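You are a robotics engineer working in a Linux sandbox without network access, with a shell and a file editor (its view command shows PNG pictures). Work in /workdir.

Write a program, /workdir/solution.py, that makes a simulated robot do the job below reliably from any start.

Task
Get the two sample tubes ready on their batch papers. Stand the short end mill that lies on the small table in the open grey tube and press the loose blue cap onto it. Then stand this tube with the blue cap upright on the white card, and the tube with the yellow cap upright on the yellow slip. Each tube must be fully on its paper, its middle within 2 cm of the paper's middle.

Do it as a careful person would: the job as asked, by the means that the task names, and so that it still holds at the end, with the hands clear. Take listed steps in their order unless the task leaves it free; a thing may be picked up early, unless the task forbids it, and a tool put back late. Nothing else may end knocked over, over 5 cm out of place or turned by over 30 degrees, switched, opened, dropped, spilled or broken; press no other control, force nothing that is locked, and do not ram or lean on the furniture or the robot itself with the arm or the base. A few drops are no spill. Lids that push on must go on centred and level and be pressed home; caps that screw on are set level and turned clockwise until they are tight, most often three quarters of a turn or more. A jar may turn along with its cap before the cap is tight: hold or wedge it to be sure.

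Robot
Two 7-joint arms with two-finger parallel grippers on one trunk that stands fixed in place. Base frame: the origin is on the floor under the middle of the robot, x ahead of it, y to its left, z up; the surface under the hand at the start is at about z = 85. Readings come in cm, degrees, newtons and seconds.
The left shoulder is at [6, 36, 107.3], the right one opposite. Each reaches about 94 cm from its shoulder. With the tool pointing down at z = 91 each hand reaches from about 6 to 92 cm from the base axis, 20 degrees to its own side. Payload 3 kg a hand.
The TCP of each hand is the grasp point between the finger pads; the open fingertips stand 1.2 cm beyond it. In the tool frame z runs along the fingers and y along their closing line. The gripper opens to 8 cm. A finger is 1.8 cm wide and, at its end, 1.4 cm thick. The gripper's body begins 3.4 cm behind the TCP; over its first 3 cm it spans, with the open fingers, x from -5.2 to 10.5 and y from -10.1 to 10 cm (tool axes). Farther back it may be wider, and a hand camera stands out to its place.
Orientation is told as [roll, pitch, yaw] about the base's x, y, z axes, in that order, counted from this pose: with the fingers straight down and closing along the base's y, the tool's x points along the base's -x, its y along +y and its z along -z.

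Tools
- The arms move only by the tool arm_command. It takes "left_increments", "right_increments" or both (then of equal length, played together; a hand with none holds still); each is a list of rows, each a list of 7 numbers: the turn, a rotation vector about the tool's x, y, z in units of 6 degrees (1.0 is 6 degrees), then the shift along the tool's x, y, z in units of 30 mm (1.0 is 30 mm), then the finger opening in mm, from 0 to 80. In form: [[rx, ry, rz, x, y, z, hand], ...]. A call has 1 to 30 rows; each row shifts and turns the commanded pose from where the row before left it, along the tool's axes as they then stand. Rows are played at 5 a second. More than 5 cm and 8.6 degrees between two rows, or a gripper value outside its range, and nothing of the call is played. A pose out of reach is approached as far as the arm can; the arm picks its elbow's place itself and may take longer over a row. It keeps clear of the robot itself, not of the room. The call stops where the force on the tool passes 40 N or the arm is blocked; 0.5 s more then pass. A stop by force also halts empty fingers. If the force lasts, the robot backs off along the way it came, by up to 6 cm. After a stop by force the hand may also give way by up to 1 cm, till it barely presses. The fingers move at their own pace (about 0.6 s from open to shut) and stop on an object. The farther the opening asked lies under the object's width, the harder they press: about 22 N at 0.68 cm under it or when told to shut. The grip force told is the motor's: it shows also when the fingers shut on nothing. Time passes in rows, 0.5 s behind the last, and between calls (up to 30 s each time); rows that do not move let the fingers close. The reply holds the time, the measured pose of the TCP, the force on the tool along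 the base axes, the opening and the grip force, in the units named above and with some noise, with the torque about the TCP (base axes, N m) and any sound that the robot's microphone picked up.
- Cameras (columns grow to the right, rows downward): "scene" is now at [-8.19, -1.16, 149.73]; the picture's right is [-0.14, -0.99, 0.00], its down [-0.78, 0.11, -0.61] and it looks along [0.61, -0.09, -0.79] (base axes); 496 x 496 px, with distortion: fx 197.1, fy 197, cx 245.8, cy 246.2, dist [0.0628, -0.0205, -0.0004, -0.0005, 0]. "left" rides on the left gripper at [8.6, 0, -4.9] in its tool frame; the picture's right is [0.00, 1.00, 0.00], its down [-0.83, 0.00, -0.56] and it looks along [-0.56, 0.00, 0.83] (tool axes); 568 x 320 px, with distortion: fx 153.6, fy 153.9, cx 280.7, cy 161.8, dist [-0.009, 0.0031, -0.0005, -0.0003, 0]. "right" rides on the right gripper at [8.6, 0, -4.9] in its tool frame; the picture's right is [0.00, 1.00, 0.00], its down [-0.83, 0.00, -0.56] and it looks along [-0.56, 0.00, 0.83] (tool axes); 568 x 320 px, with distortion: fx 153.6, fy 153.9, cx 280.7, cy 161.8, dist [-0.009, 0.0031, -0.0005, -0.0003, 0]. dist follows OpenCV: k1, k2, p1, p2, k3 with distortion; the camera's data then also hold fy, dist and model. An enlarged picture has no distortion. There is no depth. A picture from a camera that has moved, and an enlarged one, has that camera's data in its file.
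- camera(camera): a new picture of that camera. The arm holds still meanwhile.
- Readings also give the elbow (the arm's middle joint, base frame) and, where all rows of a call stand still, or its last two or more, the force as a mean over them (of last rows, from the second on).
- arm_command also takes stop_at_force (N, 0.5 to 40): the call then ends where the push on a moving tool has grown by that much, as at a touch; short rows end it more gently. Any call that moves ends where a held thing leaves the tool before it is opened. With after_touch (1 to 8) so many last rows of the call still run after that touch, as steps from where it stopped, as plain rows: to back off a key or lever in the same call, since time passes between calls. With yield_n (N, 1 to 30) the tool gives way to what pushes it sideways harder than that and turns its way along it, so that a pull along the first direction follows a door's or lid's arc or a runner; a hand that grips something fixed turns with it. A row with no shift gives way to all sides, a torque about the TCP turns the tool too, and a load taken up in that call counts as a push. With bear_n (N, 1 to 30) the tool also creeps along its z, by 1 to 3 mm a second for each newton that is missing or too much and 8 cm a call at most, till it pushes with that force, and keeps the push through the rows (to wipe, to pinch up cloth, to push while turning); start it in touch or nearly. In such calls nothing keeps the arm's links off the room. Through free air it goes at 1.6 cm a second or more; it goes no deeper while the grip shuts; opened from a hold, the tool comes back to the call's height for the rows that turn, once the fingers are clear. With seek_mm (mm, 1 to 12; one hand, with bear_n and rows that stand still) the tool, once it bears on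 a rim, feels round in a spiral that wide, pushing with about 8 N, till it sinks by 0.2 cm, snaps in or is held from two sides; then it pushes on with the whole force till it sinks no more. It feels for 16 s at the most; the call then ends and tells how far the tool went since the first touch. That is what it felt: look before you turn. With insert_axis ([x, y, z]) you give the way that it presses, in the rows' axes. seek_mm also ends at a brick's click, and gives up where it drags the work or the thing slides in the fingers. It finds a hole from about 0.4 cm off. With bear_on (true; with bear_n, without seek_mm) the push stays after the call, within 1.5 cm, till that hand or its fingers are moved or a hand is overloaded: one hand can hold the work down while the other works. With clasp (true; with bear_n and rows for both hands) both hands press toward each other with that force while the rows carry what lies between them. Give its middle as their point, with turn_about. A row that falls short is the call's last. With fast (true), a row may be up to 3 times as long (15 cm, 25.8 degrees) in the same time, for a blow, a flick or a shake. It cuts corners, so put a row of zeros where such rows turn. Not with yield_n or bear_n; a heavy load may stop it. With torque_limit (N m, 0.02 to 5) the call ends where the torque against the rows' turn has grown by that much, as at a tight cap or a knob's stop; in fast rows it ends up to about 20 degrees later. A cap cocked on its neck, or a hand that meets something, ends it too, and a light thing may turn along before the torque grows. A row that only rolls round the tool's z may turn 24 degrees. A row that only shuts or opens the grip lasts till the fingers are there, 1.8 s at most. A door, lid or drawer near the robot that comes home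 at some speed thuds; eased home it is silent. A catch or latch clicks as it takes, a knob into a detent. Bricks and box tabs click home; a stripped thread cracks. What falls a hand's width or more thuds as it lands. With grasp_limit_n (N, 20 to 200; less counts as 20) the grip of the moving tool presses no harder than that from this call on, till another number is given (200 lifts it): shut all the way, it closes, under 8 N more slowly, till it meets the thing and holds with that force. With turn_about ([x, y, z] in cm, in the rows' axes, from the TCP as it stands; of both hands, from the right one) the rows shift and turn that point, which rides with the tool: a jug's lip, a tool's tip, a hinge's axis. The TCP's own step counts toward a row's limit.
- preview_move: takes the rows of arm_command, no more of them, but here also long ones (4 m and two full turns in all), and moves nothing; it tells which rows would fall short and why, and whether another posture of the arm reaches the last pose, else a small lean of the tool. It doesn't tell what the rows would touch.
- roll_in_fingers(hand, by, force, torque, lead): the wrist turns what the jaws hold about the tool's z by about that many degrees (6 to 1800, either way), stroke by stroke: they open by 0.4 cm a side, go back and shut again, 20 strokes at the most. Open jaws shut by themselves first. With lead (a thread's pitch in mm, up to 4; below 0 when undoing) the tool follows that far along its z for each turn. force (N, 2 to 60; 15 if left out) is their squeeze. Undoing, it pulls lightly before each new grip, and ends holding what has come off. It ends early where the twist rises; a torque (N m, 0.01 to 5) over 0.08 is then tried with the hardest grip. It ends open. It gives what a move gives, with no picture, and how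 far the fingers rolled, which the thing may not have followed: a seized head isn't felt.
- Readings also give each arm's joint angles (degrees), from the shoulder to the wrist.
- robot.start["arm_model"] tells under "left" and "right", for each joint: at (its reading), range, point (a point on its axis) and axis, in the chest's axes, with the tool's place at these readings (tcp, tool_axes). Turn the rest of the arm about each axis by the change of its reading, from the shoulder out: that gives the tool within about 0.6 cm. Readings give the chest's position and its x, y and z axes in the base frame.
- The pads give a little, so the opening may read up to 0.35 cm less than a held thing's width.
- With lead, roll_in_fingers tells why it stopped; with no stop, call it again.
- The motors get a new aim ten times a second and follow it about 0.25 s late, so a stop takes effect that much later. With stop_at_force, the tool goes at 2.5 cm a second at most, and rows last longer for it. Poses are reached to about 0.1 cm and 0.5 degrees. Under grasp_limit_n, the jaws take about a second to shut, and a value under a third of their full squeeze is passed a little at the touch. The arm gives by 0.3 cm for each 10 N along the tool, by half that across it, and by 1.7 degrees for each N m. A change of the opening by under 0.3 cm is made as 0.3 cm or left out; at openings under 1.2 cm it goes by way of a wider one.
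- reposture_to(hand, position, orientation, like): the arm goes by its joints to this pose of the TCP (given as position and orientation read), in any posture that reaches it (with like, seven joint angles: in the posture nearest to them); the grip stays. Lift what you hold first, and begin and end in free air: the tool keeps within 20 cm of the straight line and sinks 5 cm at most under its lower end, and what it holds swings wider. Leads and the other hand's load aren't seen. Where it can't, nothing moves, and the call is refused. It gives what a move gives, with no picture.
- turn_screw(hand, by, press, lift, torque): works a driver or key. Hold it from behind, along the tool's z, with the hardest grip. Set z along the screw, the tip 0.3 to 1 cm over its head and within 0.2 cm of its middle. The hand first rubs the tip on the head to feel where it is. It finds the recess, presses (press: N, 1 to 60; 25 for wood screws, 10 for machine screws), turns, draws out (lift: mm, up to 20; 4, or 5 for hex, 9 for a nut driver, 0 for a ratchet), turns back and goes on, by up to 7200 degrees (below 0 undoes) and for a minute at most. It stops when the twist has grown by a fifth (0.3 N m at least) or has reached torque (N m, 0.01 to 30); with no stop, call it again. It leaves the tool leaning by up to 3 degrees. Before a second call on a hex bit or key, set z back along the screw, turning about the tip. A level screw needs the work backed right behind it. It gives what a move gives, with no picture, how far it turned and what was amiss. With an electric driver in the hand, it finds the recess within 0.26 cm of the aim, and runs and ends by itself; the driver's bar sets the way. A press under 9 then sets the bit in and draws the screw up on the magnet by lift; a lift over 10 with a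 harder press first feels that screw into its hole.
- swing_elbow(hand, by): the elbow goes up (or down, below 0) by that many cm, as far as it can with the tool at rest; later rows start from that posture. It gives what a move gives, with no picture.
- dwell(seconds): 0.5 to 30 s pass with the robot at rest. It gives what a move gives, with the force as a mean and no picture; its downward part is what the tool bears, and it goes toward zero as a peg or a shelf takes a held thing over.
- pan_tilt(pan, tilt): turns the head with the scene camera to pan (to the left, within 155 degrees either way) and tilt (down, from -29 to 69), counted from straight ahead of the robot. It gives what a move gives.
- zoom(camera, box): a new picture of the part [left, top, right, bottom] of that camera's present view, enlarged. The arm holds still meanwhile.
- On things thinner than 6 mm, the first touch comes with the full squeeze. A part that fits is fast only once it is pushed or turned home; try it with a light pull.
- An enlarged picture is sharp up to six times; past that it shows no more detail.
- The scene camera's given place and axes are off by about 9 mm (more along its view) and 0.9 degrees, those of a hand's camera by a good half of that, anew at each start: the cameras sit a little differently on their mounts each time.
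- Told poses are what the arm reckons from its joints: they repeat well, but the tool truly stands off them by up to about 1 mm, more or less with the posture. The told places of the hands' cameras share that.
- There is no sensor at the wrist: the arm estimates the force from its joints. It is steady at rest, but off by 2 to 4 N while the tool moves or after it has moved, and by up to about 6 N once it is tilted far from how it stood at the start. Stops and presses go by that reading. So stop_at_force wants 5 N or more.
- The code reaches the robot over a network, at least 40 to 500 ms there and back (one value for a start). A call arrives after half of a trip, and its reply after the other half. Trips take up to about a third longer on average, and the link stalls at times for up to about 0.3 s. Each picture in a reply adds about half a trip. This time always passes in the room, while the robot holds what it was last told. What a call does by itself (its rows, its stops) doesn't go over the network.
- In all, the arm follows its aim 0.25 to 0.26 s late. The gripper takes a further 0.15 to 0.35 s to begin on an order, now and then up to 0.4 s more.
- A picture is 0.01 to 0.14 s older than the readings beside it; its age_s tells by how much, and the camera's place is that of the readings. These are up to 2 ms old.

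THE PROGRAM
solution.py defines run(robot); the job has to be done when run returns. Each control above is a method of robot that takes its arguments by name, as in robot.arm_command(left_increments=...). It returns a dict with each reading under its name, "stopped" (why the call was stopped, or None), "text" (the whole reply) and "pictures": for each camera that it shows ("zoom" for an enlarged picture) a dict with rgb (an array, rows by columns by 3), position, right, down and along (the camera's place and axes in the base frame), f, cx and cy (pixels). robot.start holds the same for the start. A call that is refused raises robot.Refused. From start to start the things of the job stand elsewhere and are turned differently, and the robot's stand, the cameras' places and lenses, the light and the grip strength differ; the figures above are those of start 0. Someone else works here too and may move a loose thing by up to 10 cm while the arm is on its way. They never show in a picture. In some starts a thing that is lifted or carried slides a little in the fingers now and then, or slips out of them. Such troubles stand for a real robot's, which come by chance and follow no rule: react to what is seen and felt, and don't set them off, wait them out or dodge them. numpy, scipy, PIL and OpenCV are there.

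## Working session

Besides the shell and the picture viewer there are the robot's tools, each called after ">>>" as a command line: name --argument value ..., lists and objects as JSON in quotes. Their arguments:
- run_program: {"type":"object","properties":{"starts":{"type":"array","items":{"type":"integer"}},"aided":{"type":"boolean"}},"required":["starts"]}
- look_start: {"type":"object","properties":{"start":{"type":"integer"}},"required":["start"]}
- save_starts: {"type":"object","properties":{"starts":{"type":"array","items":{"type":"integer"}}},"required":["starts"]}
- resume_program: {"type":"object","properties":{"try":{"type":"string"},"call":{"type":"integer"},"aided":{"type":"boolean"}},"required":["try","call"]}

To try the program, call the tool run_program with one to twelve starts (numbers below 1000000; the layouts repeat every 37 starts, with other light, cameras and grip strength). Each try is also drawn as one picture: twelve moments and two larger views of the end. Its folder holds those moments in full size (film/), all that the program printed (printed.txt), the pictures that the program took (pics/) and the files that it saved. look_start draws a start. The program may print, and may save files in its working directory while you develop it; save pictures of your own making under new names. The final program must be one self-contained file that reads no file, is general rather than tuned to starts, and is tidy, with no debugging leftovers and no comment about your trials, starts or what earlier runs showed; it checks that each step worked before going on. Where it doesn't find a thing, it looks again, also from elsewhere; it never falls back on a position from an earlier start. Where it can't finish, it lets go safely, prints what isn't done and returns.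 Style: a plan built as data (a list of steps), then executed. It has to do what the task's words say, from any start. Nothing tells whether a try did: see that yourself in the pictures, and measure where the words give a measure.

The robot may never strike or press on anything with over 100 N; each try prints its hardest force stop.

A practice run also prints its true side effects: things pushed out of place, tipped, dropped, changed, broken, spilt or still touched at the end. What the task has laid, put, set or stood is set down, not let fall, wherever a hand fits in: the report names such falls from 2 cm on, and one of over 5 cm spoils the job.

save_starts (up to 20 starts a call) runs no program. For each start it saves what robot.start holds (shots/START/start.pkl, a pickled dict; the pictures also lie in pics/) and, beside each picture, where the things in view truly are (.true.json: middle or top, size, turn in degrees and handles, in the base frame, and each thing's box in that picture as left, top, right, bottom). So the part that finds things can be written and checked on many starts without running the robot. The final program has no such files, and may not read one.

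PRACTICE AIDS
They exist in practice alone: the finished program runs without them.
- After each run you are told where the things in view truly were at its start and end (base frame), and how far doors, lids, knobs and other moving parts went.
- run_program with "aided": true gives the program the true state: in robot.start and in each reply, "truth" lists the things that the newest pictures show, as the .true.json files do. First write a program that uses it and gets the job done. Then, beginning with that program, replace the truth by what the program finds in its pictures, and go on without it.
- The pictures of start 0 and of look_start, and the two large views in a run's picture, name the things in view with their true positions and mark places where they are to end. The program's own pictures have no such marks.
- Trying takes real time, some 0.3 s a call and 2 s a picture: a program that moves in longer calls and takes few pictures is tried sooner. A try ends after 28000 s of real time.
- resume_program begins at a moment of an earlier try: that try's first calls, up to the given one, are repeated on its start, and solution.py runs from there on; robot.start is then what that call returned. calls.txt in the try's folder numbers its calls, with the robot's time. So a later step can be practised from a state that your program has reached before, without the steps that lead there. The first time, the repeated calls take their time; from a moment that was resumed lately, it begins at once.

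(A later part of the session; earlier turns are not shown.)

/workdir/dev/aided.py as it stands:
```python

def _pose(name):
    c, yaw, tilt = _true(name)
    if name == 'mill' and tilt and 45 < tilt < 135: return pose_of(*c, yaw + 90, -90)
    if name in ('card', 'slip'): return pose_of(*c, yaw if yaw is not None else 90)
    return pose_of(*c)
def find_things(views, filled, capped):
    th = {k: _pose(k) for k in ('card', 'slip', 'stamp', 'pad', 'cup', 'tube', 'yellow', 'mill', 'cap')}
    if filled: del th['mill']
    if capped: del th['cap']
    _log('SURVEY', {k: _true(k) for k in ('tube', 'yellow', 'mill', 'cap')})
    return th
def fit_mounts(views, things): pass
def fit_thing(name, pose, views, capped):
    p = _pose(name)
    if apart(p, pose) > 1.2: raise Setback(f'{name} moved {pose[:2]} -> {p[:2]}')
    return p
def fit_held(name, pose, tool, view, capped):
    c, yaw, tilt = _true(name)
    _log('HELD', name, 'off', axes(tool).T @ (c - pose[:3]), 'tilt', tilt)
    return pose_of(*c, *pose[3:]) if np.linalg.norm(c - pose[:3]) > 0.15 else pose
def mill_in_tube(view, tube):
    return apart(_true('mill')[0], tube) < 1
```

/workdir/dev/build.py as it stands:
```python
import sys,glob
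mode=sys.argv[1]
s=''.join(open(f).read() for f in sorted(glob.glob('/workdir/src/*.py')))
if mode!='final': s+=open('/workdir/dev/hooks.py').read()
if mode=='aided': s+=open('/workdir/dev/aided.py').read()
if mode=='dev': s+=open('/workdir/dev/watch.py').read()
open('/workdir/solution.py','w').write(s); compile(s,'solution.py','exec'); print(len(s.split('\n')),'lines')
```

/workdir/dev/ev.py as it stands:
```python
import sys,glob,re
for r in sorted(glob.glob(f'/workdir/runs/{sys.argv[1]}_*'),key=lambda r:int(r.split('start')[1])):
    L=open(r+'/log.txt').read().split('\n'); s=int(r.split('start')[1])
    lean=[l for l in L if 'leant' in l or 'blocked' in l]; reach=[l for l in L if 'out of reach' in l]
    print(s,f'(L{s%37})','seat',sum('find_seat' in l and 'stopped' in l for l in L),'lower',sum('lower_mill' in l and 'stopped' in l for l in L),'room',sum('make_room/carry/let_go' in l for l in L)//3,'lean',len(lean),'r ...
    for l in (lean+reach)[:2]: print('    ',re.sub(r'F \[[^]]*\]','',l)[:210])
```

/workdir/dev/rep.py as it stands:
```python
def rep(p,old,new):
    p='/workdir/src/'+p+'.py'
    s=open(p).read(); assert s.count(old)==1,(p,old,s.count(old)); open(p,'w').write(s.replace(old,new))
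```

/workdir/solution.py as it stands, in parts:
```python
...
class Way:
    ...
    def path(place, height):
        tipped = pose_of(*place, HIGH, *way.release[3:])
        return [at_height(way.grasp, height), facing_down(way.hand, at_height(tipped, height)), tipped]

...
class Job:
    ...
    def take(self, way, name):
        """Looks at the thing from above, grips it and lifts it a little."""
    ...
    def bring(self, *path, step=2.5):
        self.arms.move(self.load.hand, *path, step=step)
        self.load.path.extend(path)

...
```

```bash
cd /workdir && python3 dev/build.py dev && head -1377 solution.py | cmp - dev/final_v2.py && echo "same code plus logging"
```

```text
1500 lines
same code plus logging
```

>>> run_program --starts '[740,742,744,745,747,748,749,750,752,754,755]' --aided true

```text
start 740: the program ran to its end; ended at 326 s after 235 calls; force stops 0; side effects: none; picture: runs/033_start740/film.png
truly, at the start (base frame, cm): short sample mill middle [56.5, 7.0, 85.5], turned 90.0 degrees; tube top [58.2, 11.5, 85.4], turned 72.0 degrees; short tool tube middle [58.2, 11.5, 89.7], turned 72.0 degrees; batch card middle [68.0, -24.0, 85.0], turned 90.0 degrees; short tool tube middle [39.5, 19.4, 89.7], turned 55.0 degrees; spent batch slip middle [66.0, 20.0, 85.0], its own corners [[69.8, 13.7, 85.0], [69.8, 26.3, 85.0], [62.2, 26.3, 85.0], [62.2, 13.6, 85.0]], 100% lying open; tube cap middle [54.0, -14.0, 85.7], turned 90.0 degrees; rubber stamp middle [50.0, -27.0, 88.9], turned 90.0 degrees; tube cap middle [39.5, 19.4, 94.0], turned 55.0 degrees; ink pad middle [33.0, -22.0, 85.8], turned 90.0 degrees; sample cup middle [30.0, 0.0, 88.0], turned 90.0 degrees
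truly, at the end (base frame, cm): short sample mill middle [68.1, -23.9, 89.9], turned -27.0 degrees; tube top [68.0, -24.0, 85.4], turned 71.0 degrees; short tool tube middle [68.0, -24.0, 89.7], turned 71.0 degrees; batch card middle [68.0, -24.0, 85.0], turned 90.0 degrees; short tool tube middle [66.0, 20.2, 89.7], turned 55.0 degrees; spent batch slip middle [66.0, 20.0, 85.0], its own corners [[69.8, 13.7, 85.0], [69.8, 26.3, 85.0], [62.2, 26.3, 85.0], [62.2, 13.6, 85.0]], 100% lying open; tube cap middle [66.0, 20.2, 94.0], turned 55.0 degrees; rubber stamp middle [50.0, -27.0, 88.9], turned 90.0 degrees; tube cap middle [68.0, -24.0, 94.1], turned 46.0 degrees; ink pad middle [33.0, -22.0, 85.8], turned 90.0 degrees
all steps done

start 742: the program ran to its end; ended at 434 s after 318 calls; force stops 0; side effects: none; picture: runs/033_start742/film.png
truly, at the start (base frame, cm): short sample mill middle [56.4, 7.0, 85.5], turned 90.0 degrees; tube top [37.0, -5.4, 85.4], turned -84.0 degrees; short tool tube middle [37.0, -5.4, 89.7], turned -84.0 degrees; batch card middle [68.0, -24.0, 85.0], turned 90.0 degrees; short tool tube middle [52.8, -0.1, 89.7], turned 177.0 degrees; spent batch slip middle [66.0, 20.0, 85.0], its own corners [[69.8, 13.7, 85.0], [69.8, 26.4, 85.0], [62.2, 26.4, 85.0], [62.2, 13.7, 85.0]], 100% lying open; rubber stamp middle [50.0, -27.0, 88.9], turned 90.0 degrees; tube cap middle [52.8, -0.1, 94.0], turned 177.0 degrees; tube cap middle [54.0, -14.0, 85.7], turned 90.0 degrees; ink pad middle [33.0, -22.0, 85.8], turned 90.0 degrees; emergency stop middle [64.7, -62.0, 113.0], slid to -0.0 (shut 0.0, open 0.8); sample cup middle [30.0, 0.0, 88.0], turned 90.0 degrees
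truly, at the end (base frame, cm): short sample mill middle [68.0, -24.0, 89.9], turned -32.0 degrees; tube top [68.0, -24.0, 85.4], turned -85.0 degrees; short tool tube middle [68.0, -24.0, 89.7], turned -85.0 degrees; batch card middle [68.0, -24.0, 85.0], turned 90.0 degrees; short tool tube middle [65.9, 19.9, 89.7], turned 176.0 degrees; spent batch slip middle [66.0, 20.0, 85.0], its own corners [[69.8, 13.7, 85.0], [69.8, 26.4, 85.0], [62.2, 26.4, 85.0], [62.2, 13.7, 85.0]], 100% lying open; tube cap middle [65.9, 19.9, 94.0], turned 176.0 degrees; tube cap middle [68.0, -24.0, 94.1], turned 135.0 degrees; rubber stamp middle [50.0, -27.0, 88.9], turned 90.0 degrees; ink pad middle [33.0, -22.0, 85.8], turned 90.0 degrees
truly, parts that move: emergency stop slides from 0 (shut) to 8 (open) mm: -0 at the start, -0 to -0 on the way, -0 at the end; clamp switch turns from 0 (shut) to 60 (open) degrees: 0 at the start, 0 to 0 on the way, 0 at the end
all steps done

start 744: the program ran to its end; ended at 372 s after 222 calls; force stops 0; side effects: none; picture: runs/033_start744/film.png
truly, at the start (base frame, cm): short sample mill middle [53.5, -7.0, 85.5], turned -90.0 degrees; tube top [35.1, 19.7, 85.4], turned 2.0 degrees; short tool tube middle [35.1, 19.7, 89.7], turned 2.0 degrees; batch card middle [42.0, 24.0, 85.0], turned -90.0 degrees; short tool tube middle [49.7, -30.4, 89.7], turned 153.0 degrees; spent batch slip middle [44.0, -20.0, 85.0], its own corners [[40.2, -13.7, 85.0], [40.2, -26.4, 85.0], [47.8, -26.4, 85.0], [47.8, -13.7, 85.0]], 100% lying open; tube cap middle [49.7, -30.4, 94.0], turned 153.0 degrees; rubber stamp middle [60.0, 27.0, 88.9], turned -90.0 degrees; tube cap middle [56.0, 14.0, 85.7], turned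 -90.0 degrees; emergency stop middle [45.3, 62.0, 113.0], slid to -0.0 (shut 0.0, open 0.8); park key middle [47.7, 66.0, 105.0], slid to -0.0 (shut 0.0, open 0.4); ink pad middle [77.0, 22.0, 85.8], turned -90.0 degrees; sample cup middle [80.0, 0.0, 88.0], turned -90.0 degrees; clamp switch middle [47.4, 66.5, 95.0], turned to 0.0 degrees (shut 0.0, open 60.0)
truly, at the end (base frame, cm): short sample mill middle [41.9, 23.9, 89.9], turned -142.0 degrees; tube top [42.0, 24.0, 85.4], turned 5.0 degrees; short tool tube middle [42.0, 24.0, 89.7], turned 5.0 degrees; batch card middle [42.0, 24.0, 85.0], turned -90.0 degrees; short tool tube middle [44.2, -20.1, 89.7], turned 150.0 degrees; spent batch slip middle [44.0, -20.0, 85.0], its own corners [[40.3, -13.6, 85.0], [40.1, -26.3, 85.0], [47.7, -26.4, 85.0], [47.9, -13.7, 85.0]], 100% lying open; tube cap middle [44.2, -20.1, 94.0], turned 150.0 degrees; tube cap middle [41.9, 24.1, 94.1], turned -73.0 degrees; rubber stamp middle [60.0, 27.0, 88.9], turned -90.0 degrees; emergency stop middle [45.3, 62.0, 113.0], slid to -0.0 (shut 0.0, open 0.8); ink pad middle [77.0, 22.0, 85.8], turned -90.0 degrees; park key middle [47.7, 66.0, 105.0], slid to -0.0 (shut 0.0, open 0.4)
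truly, parts that move: emergency stop slides from 0 (shut) to 8 (open) mm: -0 at the start, -0 to -0 on the way, -0 at the end; park key slides from 0 (shut) to 4 (open) mm: -0 at the start, -0 to -0 on the way, -0 at the end; clamp switch turns from 0 (shut) to 60 (open) degrees: 0 at the start, 0 to 0 on the way, 0 at the end; reference key slides from 0 (shut) to 4 (open) mm: -0 at the start, -0 to -0 on the way, -0 at the end
setback: stopped in row 5 (right hand): the held thing left the tool; the commanded pose is now the measured o
all steps done

start 745: the program ran to its end; ended at 338 s after 203 calls; force stops 0; side effects: none; picture: runs/033_start745/film.png
truly, at the start (base frame, cm): short sample mill middle [66.4, 7.0, 85.5], turned 90.0 degrees; tube top [53.2, 8.9, 85.4], turned 174.0 degrees; short tool tube middle [53.2, 8.9, 89.7], turned 174.0 degrees; batch card middle [78.0, -24.0, 85.0], turned 90.0 degrees; short tool tube middle [58.0, 2.6, 89.7], turned -75.0 degrees; spent batch slip middle [76.0, 20.0, 85.0], its own corners [[79.8, 13.7, 85.0], [79.8, 26.4, 85.0], [72.2, 26.4, 85.0], [72.2, 13.7, 85.0]], 100% lying open; rubber stamp middle [60.0, -27.0, 88.9], turned 90.0 degrees; ink pad middle [43.0, -22.0, 85.8], turned 90.0 degrees; tube cap middle [64.0, -14.0, 85.7], turned 90.0 degrees; tube cap middle [58.0, 2.6, 94.0], turned -75.0 degrees; sample cup middle [40.0, 0.0, 88.0], turned 90.0 degrees
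truly, at the end (base frame, cm): short sample mill middle [78.6, -23.8, 89.9], turned 6.0 degrees; tube top [78.1, -24.0, 85.4], turned 174.0 degrees; short tool tube middle [78.1, -24.0, 89.7], turned 174.0 degrees; batch card middle [78.0, -24.0, 85.0], turned 90.0 degrees; short tool tube middle [76.2, 20.2, 89.7], turned -74.0 degrees; spent batch slip middle [76.0, 20.1, 85.0], its own corners [[79.8, 13.7, 85.0], [79.8, 26.4, 85.0], [72.2, 26.4, 85.0], [72.2, 13.7, 85.0]], 100% lying open; rubber stamp middle [60.0, -27.0, 88.9], turned 90.0 degrees; tube cap middle [76.2, 20.2, 94.0], turned -74.0 degrees; tube cap middle [78.1, -24.0, 94.1], turned 148.0 degrees; ink pad middle [43.0, -22.0, 85.8], turned 90.0 degrees; sample cup middle [40.0, 0.0, 88.0], turned 90.0 degrees
all steps done

start 747: the program ran to its end; ended at 868 s after 584 calls; force stops 0; side effects: none; picture: runs/033_start747/film.png
truly, at the start (base frame, cm): short sample mill middle [66.4, 7.0, 85.5], turned 90.0 degrees; tube top [71.7, 3.3, 85.4], turned -130.0 degrees; short tool tube middle [71.7, 3.3, 89.7], turned -130.0 degrees; batch card middle [78.0, -24.0, 85.0], turned 90.0 degrees; short tool tube middle [75.8, 32.8, 89.7], turned -161.0 degrees; spent batch slip middle [76.0, 20.0, 85.0], its own corners [[79.8, 13.7, 85.0], [79.8, 26.4, 85.0], [72.2, 26.4, 85.0], [72.2, 13.7, 85.0]], 100% lying open; tube cap middle [64.0, -14.0, 85.7], turned 90.0 degrees; rubber stamp middle [60.0, -27.0, 88.9], turned 90.0 degrees; ink pad middle [43.0, -22.0, 85.8], turned 90.0 degrees; tube cap middle [75.8, 32.8, 94.0], turned -161.0 degrees; sample cup middle [40.0, 0.0, 88.0], turned 90.0 degrees
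truly, at the end (base frame, cm): short sample mill middle [77.8, -23.7, 89.9], turned 16.0 degrees; tube top [77.8, -23.9, 85.4], turned -130.0 degrees; short tool tube middle [77.8, -23.9, 89.7], turned -130.0 degrees; batch card middle [78.0, -24.0, 85.0], turned 90.0 degrees; short tool tube middle [75.9, 20.2, 89.7], turned -161.0 degrees; spent batch slip middle [76.0, 20.0, 85.0], its own corners [[79.8, 13.7, 85.0], [79.8, 26.4, 85.0], [72.2, 26.4, 85.0], [72.2, 13.7, 85.0]], 100% lying open; rubber stamp middle [60.0, -27.0, 88.9], turned 90.0 degrees; tube cap middle [75.9, 20.2, 94.0], turned -161.0 degrees; tube cap middle [77.8, -23.9, 94.1], turned 34.0 degrees; ink pad middle [43.0, -22.0, 85.8], turned 90.0 degrees; sample cup middle [40.0, 0.0, 88.0], turned 90.0 degrees
setback: stopped in row 5 (left hand): the held thing left the tool; the commanded pose is now the measured on
setback: stopped in row 4 (left hand): the held thing left the tool; the commanded pose is now the measured on
setback: stopped in row 11 (left hand): the held thing left the tool; the commanded pose is now the measured o
setback: stopped in row 9 (left hand): the held thing left the tool; the commanded pose is now the measured on
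setback: stopped in row 3 (right hand): the held thing left the tool; the commanded pose is now the measured o
all steps done

start 748: the program ran to its end; ended at 343 s after 240 calls; force stops 0; side effects: none; picture: runs/033_start748/film.png
truly, at the start (base frame, cm): short sample mill middle [56.4, 7.0, 85.5], turned 90.0 degrees; tube top [61.0, -12.9, 85.4], turned -121.0 degrees; short tool tube middle [61.0, -12.9, 89.7], turned -121.0 degrees; batch card middle [68.0, -24.0, 85.0], turned 90.0 degrees; short tool tube middle [43.2, 15.4, 89.7], turned -80.0 degrees; spent batch slip middle [66.0, 20.0, 85.0], its own corners [[69.8, 13.7, 85.0], [69.8, 26.4, 85.0], [62.2, 26.4, 85.0], [62.2, 13.7, 85.0]], 100% lying open; tube cap middle [43.2, 15.4, 94.0], turned -80.0 degrees; rubber stamp middle [50.0, -27.0, 88.9], turned 90.0 degrees; tube cap middle [54.0, -14.0, 85.7], turned 90.0 degrees; ink pad middle [33.0, -22.0, 85.8], turned 90.0 degrees; sample cup middle [30.0, 0.0, 88.0], turned 90.0 degrees; emergency stop middle [64.7, -62.0, 113.0], slid to -0.0 (shut 0.0, open 0.8)
truly, at the end (base frame, cm): short sample mill middle [68.0, -23.8, 89.9], turned -28.0 degrees; tube top [68.0, -23.9, 85.4], turned -121.0 degrees; short tool tube middle [68.0, -23.9, 89.7], turned -121.0 degrees; batch card middle [68.0, -24.0, 85.0], turned 90.0 degrees; short tool tube middle [66.1, 20.1, 89.7], turned -80.0 degrees; spent batch slip middle [66.0, 20.0, 85.0], its own corners [[69.8, 13.7, 85.0], [69.8, 26.4, 85.0], [62.2, 26.4, 85.0], [62.2, 13.7, 85.0]], 100% lying open; tube cap middle [66.1, 20.1, 94.0], turned -80.0 degrees; tube cap middle [68.0, -23.9, 94.1], turned 31.0 degrees; rubber stamp middle [50.0, -27.0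, 88.9], turned 90.0 degrees; ink pad middle [33.0, -22.0, 85.8], turned 90.0 degrees
truly, parts that move: emergency stop slides from 0 (shut) to 8 (open) mm: -0 at the start, -0 to -0 on the way, -0 at the end; clamp switch turns from 0 (shut) to 60 (open) degrees: 0 at the start, 0 to 0 on the way, 0 at the end
all steps done

start 749: the program ran to its end; ended at 372 s after 244 calls; force stops 0; side effects: none; picture: runs/033_start749/film.png
truly, at the start (base frame, cm): short sample mill middle [53.5, -7.0, 85.5], turned -90.0 degrees; tube top [44.9, -4.3, 85.4], turned 84.0 degrees; short tool tube middle [44.9, -4.3, 89.7], turned 84.0 degrees; batch card middle [42.0, 24.0, 85.0], turned -90.0 degrees; short tool tube middle [69.2, -1.7, 89.7], turned 20.0 degrees; spent batch slip middle [44.0, -20.0, 85.0], its own corners [[40.2, -13.7, 85.0], [40.2, -26.4, 85.0], [47.8, -26.4, 85.0], [47.8, -13.7, 85.0]], 100% lying open; rubber stamp middle [60.0, 27.0, 88.9], turned -90.0 degrees; tube cap middle [56.0, 14.0, 85.7], turned -90.0 degrees; tube cap middle [69.2, -1.7, 94.0], turned 20.0 degrees; ink pad middle [77.0, 22.0, 85.8], turned -90.0 degrees; sample cup middle [80.0, 0.0, 88.0], turned -90.0 degrees; emergency stop middle [45.3, 62.0, 113.0], slid to -0.0 (shut 0.0, open 0.8)
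truly, at the end (base frame, cm): short sample mill middle [42.0, 24.1, 89.9], turned 171.0 degrees; tube top [42.0, 24.1, 85.4], turned 84.0 degrees; short tool tube middle [42.0, 24.1, 89.7], turned 84.0 degrees; batch card middle [42.0, 24.0, 85.0], turned -90.0 degrees; short tool tube middle [44.0, -20.0, 89.7], turned 19.0 degrees; spent batch slip middle [44.0, -20.0, 85.0], its own corners [[40.2, -13.7, 85.0], [40.2, -26.4, 85.0], [47.8, -26.4, 85.0], [47.8, -13.7, 85.0]], 100% lying open; tube cap middle [44.0, -20.0, 94.0], turned 19.0 degrees; tube cap middle [42.0, 24.1, 94.1], turned -87.0 degrees; rubber stamp middle [60.0, 27.0, 88.9], turned -90.0 degrees; emergency stop middle [45.3, 62.0, 113.0], slid to -0.0 (shut 0.0, open 0.8); ink pad middle [77.0, 22.0, 85.8], turned -90.0 degrees; park key middle [47.7, 66.0, 105.0], slid to -0.0 (shut 0.0, open 0.4)
truly, parts that move: emergency stop slides from 0 (shut) to 8 (open) mm: -0 at the start, -0 to -0 on the way, -0 at the end; park key slides from 0 (shut) to 4 (open) mm: -0 at the start, -0 to -0 on the way, -0 at the end; clamp switch turns from 0 (shut) to 60 (open) degrees: 0 at the start, 0 to 0 on the way, 0 at the end; reference key slides from 0 (shut) to 4 (open) mm: -0 at the start, -0 to -0 on the way, -0 at the end
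all steps done

start 750: the program ran to its end; ended at 346 s after 236 calls; force stops 0; side effects: none; picture: runs/033_start750/film.png
truly, at the start (base frame, cm): short sample mill middle [61.4, 7.0, 85.5], turned 90.0 degrees; tube top [80.4, -3.3, 85.4], turned 113.0 degrees; short tool tube middle [80.4, -3.3, 89.7], turned 113.0 degrees; batch card middle [73.0, -24.0, 85.0], turned 90.0 degrees; short tool tube middle [52.8, 7.3, 89.7], turned 177.0 degrees; spent batch slip middle [71.0, 20.0, 85.0], its own corners [[74.8, 13.7, 85.0], [74.8, 26.4, 85.0], [67.2, 26.4, 85.0], [67.2, 13.7, 85.0]], 100% lying open; tube cap middle [52.8, 7.3, 94.0], turned 177.0 degrees; rubber stamp middle [55.0, -27.0, 88.9], turned 90.0 degrees; ink pad middle [38.0, -22.0, 85.8], turned 90.0 degrees; tube cap middle [59.0, -14.0, 85.7], turned 90.0 degrees; sample cup middle [35.0, 0.0, 88.0], turned 90.0 degrees; bottle cap middle [41.0, -68.0, 98.0], turned 90.0 degrees
truly, at the end (base frame, cm): short sample mill middle [73.3, -24.0, 89.9], turned -152.0 degrees; tube top [73.2, -23.9, 85.4], turned 113.0 degrees; short tool tube middle [73.2, -23.9, 89.7], turned 113.0 degrees; batch card middle [73.0, -24.0, 85.0], turned 90.0 degrees; short tool tube middle [71.0, 20.0, 89.7], turned 177.0 degrees; spent batch slip middle [71.0, 20.0, 85.0], its own corners [[74.8, 13.7, 85.0], [74.8, 26.4, 85.0], [67.2, 26.4, 85.0], [67.2, 13.7, 85.0]], 100% lying open; tube cap middle [71.0, 20.0, 94.1], turned 177.0 degrees; rubber stamp middle [55.0, -27.0, 88.9], turned 90.0 degrees; tube cap middle [73.2, -23.9, 94.1], turned 60.0 degrees; ink pad middle [38.0, -22.0, 85.8], turned 90.0 degrees
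all steps done

start 752: the program ran to its end; ended at 331 s after 238 calls; force stops 0; side effects: none; picture: runs/033_start752/film.png
truly, at the start (base frame, cm): short sample mill middle [56.5, 2.0, 85.5], turned 90.0 degrees; tube top [76.1, 0.1, 85.4], turned 51.0 degrees; short tool tube middle [76.1, 0.1, 89.7], turned 51.0 degrees; batch card middle [68.0, -29.0, 85.0], turned 90.0 degrees; short tool tube middle [55.5, 18.5, 89.7], turned -2.0 degrees; spent batch slip middle [66.0, 15.0, 85.0], its own corners [[69.8, 8.7, 85.0], [69.8, 21.3, 85.0], [62.2, 21.3, 85.0], [62.2, 8.6, 85.0]], 100% lying open; tube cap middle [55.5, 18.5, 94.0], turned -2.0 degrees; rubber stamp middle [50.0, -32.0, 88.9], turned 90.0 degrees; tube cap middle [54.0, -19.0, 85.7], turned 90.0 degrees; ink pad middle [33.0, -27.0, 85.8], turned 90.0 degrees; sample cup middle [30.0, -5.0, 88.0], turned 90.0 degrees
truly, at the end (base frame, cm): short sample mill middle [68.1, -29.2, 89.9], turned -179.0 degrees; tube top [68.1, -29.0, 85.4], turned 51.0 degrees; short tool tube middle [68.1, -29.0, 89.7], turned 51.0 degrees; batch card middle [68.0, -29.0, 85.0], turned 90.0 degrees; short tool tube middle [66.4, 15.0, 89.7], turned -2.0 degrees; spent batch slip middle [66.0, 15.0, 85.0], its own corners [[69.8, 8.7, 85.0], [69.8, 21.4, 85.0], [62.2, 21.4, 85.0], [62.2, 8.7, 85.0]], 100% lying open; tube cap middle [66.4, 15.0, 94.0], turned -2.0 degrees; rubber stamp middle [50.0, -32.0, 88.9], turned 90.0 degrees; tube cap middle [68.1, -29.0, 94.1], turned 120.0 degrees; ink pad middle [33.0, -27.0, 85.8], turned 90.0 degrees
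all steps done

start 754: the program ran to its end; ended at 351 s after 241 calls; force stops 0; side effects: none; picture: runs/033_start754/film.png
truly, at the start (base frame, cm): short sample mill middle [61.5, 7.0, 85.5], turned 90.0 degrees; tube top [59.5, -6.5, 85.4], turned -111.0 degrees; short tool tube middle [59.5, -6.5, 89.7], turned -111.0 degrees; batch card middle [73.0, -24.0, 85.0], turned 90.0 degrees; short tool tube middle [44.0, 24.8, 89.7], turned -71.0 degrees; spent batch slip middle [71.0, 20.0, 85.0], its own corners [[74.8, 13.7, 85.0], [74.8, 26.3, 85.0], [67.2, 26.3, 85.0], [67.2, 13.6, 85.0]], 100% lying open; rubber stamp middle [55.0, -27.0, 88.9], turned 90.0 degrees; tube cap middle [44.0, 24.8, 94.0], turned -71.0 degrees; tube cap middle [59.0, -14.0, 85.7], turned 90.0 degrees; ink pad middle [38.0, -22.0, 85.8], turned 90.0 degrees; sample cup middle [35.0, 0.0, 88.0], turned 90.0 degrees
truly, at the end (base frame, cm): short sample mill middle [73.0, -24.1, 89.9], turned -32.0 degrees; tube top [72.9, -24.2, 85.4], turned -110.0 degrees; short tool tube middle [72.9, -24.2, 89.7], turned -110.0 degrees; batch card middle [73.0, -24.0, 85.0], turned 90.0 degrees; short tool tube middle [70.8, 19.8, 89.7], turned -71.0 degrees; spent batch slip middle [71.0, 20.0, 85.0], its own corners [[74.8, 13.7, 85.0], [74.8, 26.4, 85.0], [67.2, 26.3, 85.0], [67.2, 13.6, 85.0]], 100% lying open; tube cap middle [70.8, 19.8, 94.0], turned -71.0 degrees; tube cap middle [72.9, -24.2, 94.1], turned 30.0 degrees; rubber stamp middle [55.0, -27.0, 88.9], turned 90.0 degrees; ink pad middle [38.0, -22.0, 85.8], turned 90.0 degrees
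all steps done

start 755: the program ran to its end; ended at 418 s after 268 calls; force stops 0; side effects: none; picture: runs/033_start755/film.png
truly, at the start (base frame, cm): short sample mill middle [56.4, 2.0, 85.5], turned 90.0 degrees; tube top [58.4, -7.2, 85.4], turned -25.0 degrees; short tool tube middle [58.4, -7.2, 89.7], turned -25.0 degrees; batch card middle [68.0, -29.0, 85.0], turned 90.0 degrees; short tool tube middle [47.7, 9.4, 89.7], turned 104.0 degrees; spent batch slip middle [66.0, 15.0, 85.0], its own corners [[69.8, 8.7, 85.0], [69.8, 21.4, 85.0], [62.2, 21.4, 85.0], [62.2, 8.7, 85.0]], 100% lying open; tube cap middle [47.7, 9.4, 94.0], turned 104.0 degrees; rubber stamp middle [50.0, -32.0, 88.9], turned 90.0 degrees; tube cap middle [54.0, -19.0, 85.7], turned 90.0 degrees; ink pad middle [33.0, -27.0, 85.8], turned 90.0 degrees; sample cup middle [30.0, -5.0, 88.0], turned 90.0 degrees
truly, at the end (base frame, cm): short sample mill middle [68.0, -29.2, 89.9], turned -44.0 degrees; tube top [68.0, -29.0, 85.4], turned -25.0 degrees; short tool tube middle [68.0, -29.0, 89.7], turned -25.0 degrees; batch card middle [68.0, -29.0, 85.0], turned 90.0 degrees; short tool tube middle [65.9, 15.0, 89.7], turned 103.0 degrees; spent batch slip middle [66.0, 15.0, 85.0], its own corners [[69.8, 8.7, 85.0], [69.8, 21.4, 85.0], [62.2, 21.4, 85.0], [62.2, 8.7, 85.0]], 100% lying open; tube cap middle [65.9, 15.0, 94.0], turned 103.0 degrees; rubber stamp middle [50.0, -32.0, 88.9], turned 90.0 degrees; tube cap middle [68.0, -29.0, 94.1], turned 105.0 degrees; ink pad middle [33.0, -27.0, 85.8], turned 90.0 degrees
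setback: stopped in row 12 (right hand): the held thing left the tool; the commanded pose is now the measured 
all steps done
```

```bash
cd /workdir && python3 dev/ev.py 033; cp dev/final_v2.py solution.py
```

```text
740 (L0) seat 0 lower 0 room 1 lean 0 reach 0 prev 0 hard [] snap 1
742 (L2) seat 4 lower 0 room 2 lean 0 reach 0 prev 0 hard [] snap 1
744 (L4) seat 0 lower 0 room 0 lean 0 reach 0 prev 0 hard [] snap 1
745 (L5) seat 0 lower 0 room 0 lean 0 reach 0 prev 0 hard [] snap 1
747 (L7) seat 0 lower 0 room 6 lean 0 reach 0 prev 0 hard [] snap 1
748 (L8) seat 0 lower 0 room 1 lean 0 reach 0 prev 0 hard [] snap 1
749 (L9) seat 4 lower 0 room 1 lean 0 reach 0 prev 0 hard [] snap 1
750 (L10) seat 0 lower 0 room 1 lean 0 reach 0 prev 0 hard [] snap 1
752 (L12) seat 0 lower 0 room 1 lean 0 reach 0 prev 0 hard [] snap 1
754 (L14) seat 0 lower 0 room 1 lean 0 reach 0 prev 0 hard [] snap 1
755 (L15) seat 0 lower 0 room 1 lean 0 reach 0 prev 0 hard [] snap 1
```

```bash
cd /workdir && grep -E "SURVEY|PRINT|make_room/carry/let_go|left the tool" runs/033_start747/log.txt | sed -E 's/table\[[^]]*\][0-9.]+ //; s/(card|slip|pad|stamp|cup)\[[^]]*\][0-9.]+ //g' | cut -c1-170; cat dev/ev.py
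```

```text
[ 36   39.4] SURVEY None yellow[76.  32.8  0. ]0.62 tube[71.7  3.3  0. ]0.61 cap[ 64.1 -14.    0. ]0.93 mill[ 66.7   7.2 180.8]0.54
[ 59   79.8]    fill/make_room/carry/let_go l [59.95  0.02 92.45] [  0.  -0. -60.] F [0.3, 0.2, -0.7] w 3.13 0.1 e22  
[ 60   81.1]    fill/make_room/carry/let_go l [59.96 -0.01 92.16] [  0.  -0. -60.] F [1.0, 0.9, 0.3] w 3.13 0.0 e22  
[ 61   82.6]    fill/make_room/carry/let_go l [59.96  0.   92.16] [  0.  -0. -60.] F [0.9, 0.9, 0.4] w 5.03 0.0 e22  
[ 74   95.3] SURVEY None yellow[76.  32.8  0. ]0.63 tube[60.1  0.1  0. ]0.66 cap[ 64.1 -14.    0. ]0.93 mill[ 66.6   7.1 180.7]0.76
[ 96  136.6]    fill l [69.84 10.84 88.34] [  0.  -0. -76.] F [0.8, 0.9, -1.0] w 0.0 29.6 e20 ['stopped in row 5 (left hand): the held thing left the tool; the commanded 
[ 96  136.6] PRINT setback: stopped in row 5 (left hand): the held thing left the tool; the commanded pose is now the measured one
[109  150.4] SURVEY None yellow[76.  32.9  0. ]0.56 tube[60.   0.1  0. ]0.59 cap[ 64.1 -14.    0. ]0.91 mill[65.3  5.3 96.5]0.65
[133  190.4]    fill/make_room/carry/let_go l [56.98  8.99 92.44] [  0.   0. -60.] F [0.7, 0.1, 1.2] w 3.13 0.0 e26  
[134  191.7]    fill/make_room/carry/let_go l [57.    9.06 92.13] [  0.   0. -60.] F [0.3, 0.1, -0.6] w 3.13 0.1 e26  
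[135  193.2]    fill/make_room/carry/let_go l [57.    9.05 92.13] [  0.   0. -60.] F [0.2, 0.2, -0.6] w 5.03 0.2 e26  
[148  206.8] SURVEY None yellow[76.  32.8  0. ]0.63 tube[57.1  9.   0. ]0.69 cap[ 64.1 -14.    0. ]0.93 mill[ 65.4   5.4 277.2]0.76
[170  244.7]    fill/make_room/carry/let_go l [54.06 -0.06 92.42] [  0.  -0. -60.] F [0.7, 1.8, 0.1] w 3.13 0.1 e23  
[171  246.0]    fill/make_room/carry/let_go l [54.04  0.01 92.11] [  0.  -0. -60.] F [-0.7, 1.4, 1.1] w 3.13 0.1 e23  
[172  247.5]    fill/make_room/carry/let_go l [54.04  0.01 92.11] [  0.  -0. -60.] F [-0.7, 1.5, 1.1] w 5.03 0.1 e23  
[185  260.1] SURVEY None yellow[76.  32.8  0. ]0.63 tube[54.2 -0.   0. ]0.68 cap[ 64.1 -14.    0. ]0.93 mill[ 65.4   5.4 277.3]0.80
[204  294.1]    fill l [64.91  9.27 95.63] [  0.   0. -83.] F [1.0, 0.5, 0.2] w 0.0 30.1 e25 ['stopped in row 4 (left hand): the held thing left the tool; the commanded p
[204  294.1] PRINT setback: stopped in row 4 (left hand): the held thing left the tool; the commanded pose is now the measured one
[217  305.6] SURVEY None yellow[76.1 32.9  0. ]0.56 tube[54.3 -0.1  0. ]0.61 cap[ 64.1 -14.    0. ]0.91 mill[ 65.3   3.8 276.6]0.83
[241  343.6]    fill/make_room/carry/let_go r [60.01 -6.   92.37] [ 0.  0. 60.] F [0.0, 0.8, -3.0] w 3.23 0.1 e-25  
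[242  344.9]    fill/make_room/carry/let_go r [60.01 -6.03 91.98] [ 0.  0. 60.] F [0.5, 1.0, -3.1] w 3.23 0.2 e-25  
[243  346.4]    fill/make_room/carry/let_go r [60.01 -6.04 91.99] [ 0.  0. 60.] F [0.8, 1.2, -2.8] w 5.03 0.2 e-25  
[256  358.3] SURVEY None yellow[76.  32.8  0. ]0.62 tube[60.1 -6.   0. ]0.63 cap[ 64.1 -14.    0. ]0.93 mill[ 65.5   3.8 277. ]0.86
[276  399.0]    fill l [ 66.06   9.09 105.39] [180.  90. -90.] F [2.7, 2.9, -0.5] w 0.0 33.7 e33 ['heard: thud', 'stopped in row 11 (left hand): the held thing left the t
[276  399.0] PRINT setback: stopped in row 11 (left hand): the held thing left the tool; the commanded pose is now the measured one
[290  414.6] SURVEY None yellow[76.1 32.9  0. ]0.57 tube[60.1 -6.   0. ]0.58 cap[ 64.1 -14.    0. ]0.43 mill[ 64.9  13.3 280.9]0.92
[309  453.2]    fill l [ 62.91  17.98 103.77] [-1. 81. 85.] F [3.8, 4.1, -1.0] w 0.0 33.9 e32 ['stopped in row 9 (left hand): the held thing left the tool; the commanded 
[309  453.2] PRINT setback: stopped in row 9 (left hand): the held thing left the tool; the commanded pose is now the measured one
[325  471.7] SURVEY None yellow[75.9 32.8  0. ]0.46 tube[60. -6.  0.]0.68 cap[ 64.1 -14.    0. ]0.93 mill[62.2 13.3 77.9]0.91
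[347  511.3]    fill/make_room/carry/let_go l [65.97 -0.02 92.44] [  0.  -0. -60.] F [-0.3, -0.6, 1.5] w 3.13 0.0 e19  
[348  512.6]    fill/make_room/carry/let_go l [65.95 -0.02 92.16] [ -0.   0. -60.] F [2.0, 0.8, 2.1] w 3.13 0.1 e19  
[349  514.1]    fill/make_room/carry/let_go l [65.96 -0.02 92.16] [ -0.   0. -60.] F [1.9, 0.8, 2.3] w 5.03 0.1 e19  
[360  524.9] SURVEY None yellow[76.  32.8  0. ]0.63 tube[66.  0.  0.]0.62 cap[ 64.1 -14.    0. ]0.93 mill[62.1 13.2 78.1]0.92
[381  563.3]    fill r [58.88  7.5  98.01] [ 0.  0. 13.] F [1.1, -0.8, -1.5] w 0.0 30.0 e-19 ['heard: thud', 'stopped in row 3 (right hand): the held thing left the tool;
[381  563.3] PRINT setback: stopped in row 3 (right hand): the held thing left the tool; the commanded pose is now the measured one
[391  572.5] SURVEY None yellow[76.1 32.9  0. ]0.57 tube[66.  0.  0.]0.54 cap[ 64.1 -14.    0. ]0.91 mill[65.5  9.7 24.3]0.87
[412  610.0]    fill/make_room/carry/let_go r [53.95 -5.99 92.4 ] [ 0.  0. 60.] F [-0.1, -1.1, -2.1] w 3.23 0.2 e-27  
[413  611.3]    fill/make_room/carry/let_go r [53.93 -5.99 92.07] [ 0.  0. 60.] F [-0.2, -0.7, -1.9] w 3.23 0.0 e-27  
[414  612.6]    fill/make_room/carry/let_go r [53.94 -5.98 92.08] [ 0.  0. 60.] F [-0.2, -0.5, -1.8] w 5.03 0.1 e-27  
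[425  622.5] SURVEY None yellow[76.  32.8  0. ]0.62 tube[54.  -5.9  0. ]0.66 cap[ 64.1 -14.    0. ]0.93 mill[65.5  9.7 24.4]0.76
[468  691.3] SURVEY mill yellow[76.  32.8  0. ]0.63 tube[54.  -5.9  0. ]0.64 cap[ 64.1 -14.    0. ]0.92 mill[ 62.5 -23.5  20. ]0.21
[514  761.1] SURVEY cap yellow[76.  32.8  0. ]0.63 tube[54.1 -6.   0. ]0.65 cap[63.5 -7.   0. ]0.17 mill[ 62.5 -23.5  20. ]0.21
[550  818.2] SURVEY cap yellow[76.  32.8  0. ]0.62 tube[ 77.9 -23.9   0. ]0.55 cap[ 83. -21.   0.]0.23 mill[ 62.5 -23.5  20. ]0.21
[584  866.9] SURVEY cap yellow[76.1 20.1  0. ]0.44 tube[ 77.9 -24.    0. ]0.52 cap[ 83.2 -21.    0. ]0.23 mill[ 62.5 -23.5  20. ]0.22
[584  866.9] PRINT all steps done
import sys,glob,re
for r in sorted(glob.glob(f'/workdir/runs/{sys.argv[1]}_*'),key=lambda r:int(r.split('start')[1])):
    L=open(r+'/log.txt').read().split('\n'); s=int(r.split('start')[1])
    lean=[l for l in L if 'leant' in l or 'blocked' in l]; reach=[l for l in L if 'out of reach' in l]
    print(s,f'(L{s%37})','seat',sum('find_seat' in l and 'stopped' in l for l in L),'lower',sum('lower_mill' in l and 'stopped' in l for l in L),'room',sum('make_room/carry/let_go' in l for l in L)//3,'lean',len(lean),'reach',len(reach),'prev',sum('PREVIEW' in l for l in L),'hard',re.findall(r'hardest at (\d+)',' '.join(L))[-1:], 'snap',sum('snap' in l and 'press' in l for l in L))
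    for l in (lean+reach)[:2]: print('    ',re.sub(r'F \[[^]]*\]','',l)[:210])
```

```bash
cd /workdir && python3 - <<'E'
import sys; sys.path.insert(0,'dev')
from rep import rep
rep('e_job','''        self.take(way, "mill")
        self.bring(*lead_up''','''        self.take(way, "mill")
        self.spots_tried.clear()  # should the mill slip out, room has to be made anew
        self.bring(*lead_up''')
E
python3 dev/build.py final && diff solution.py dev/final_v2.py; cp solution.py dev/final_v3.py; python3 dev/build.py dev
```

```text
1379 lines
1237d1236
<         self.spots_tried.clear()  # should the mill slip out, room has to be made anew
1501 lines
```

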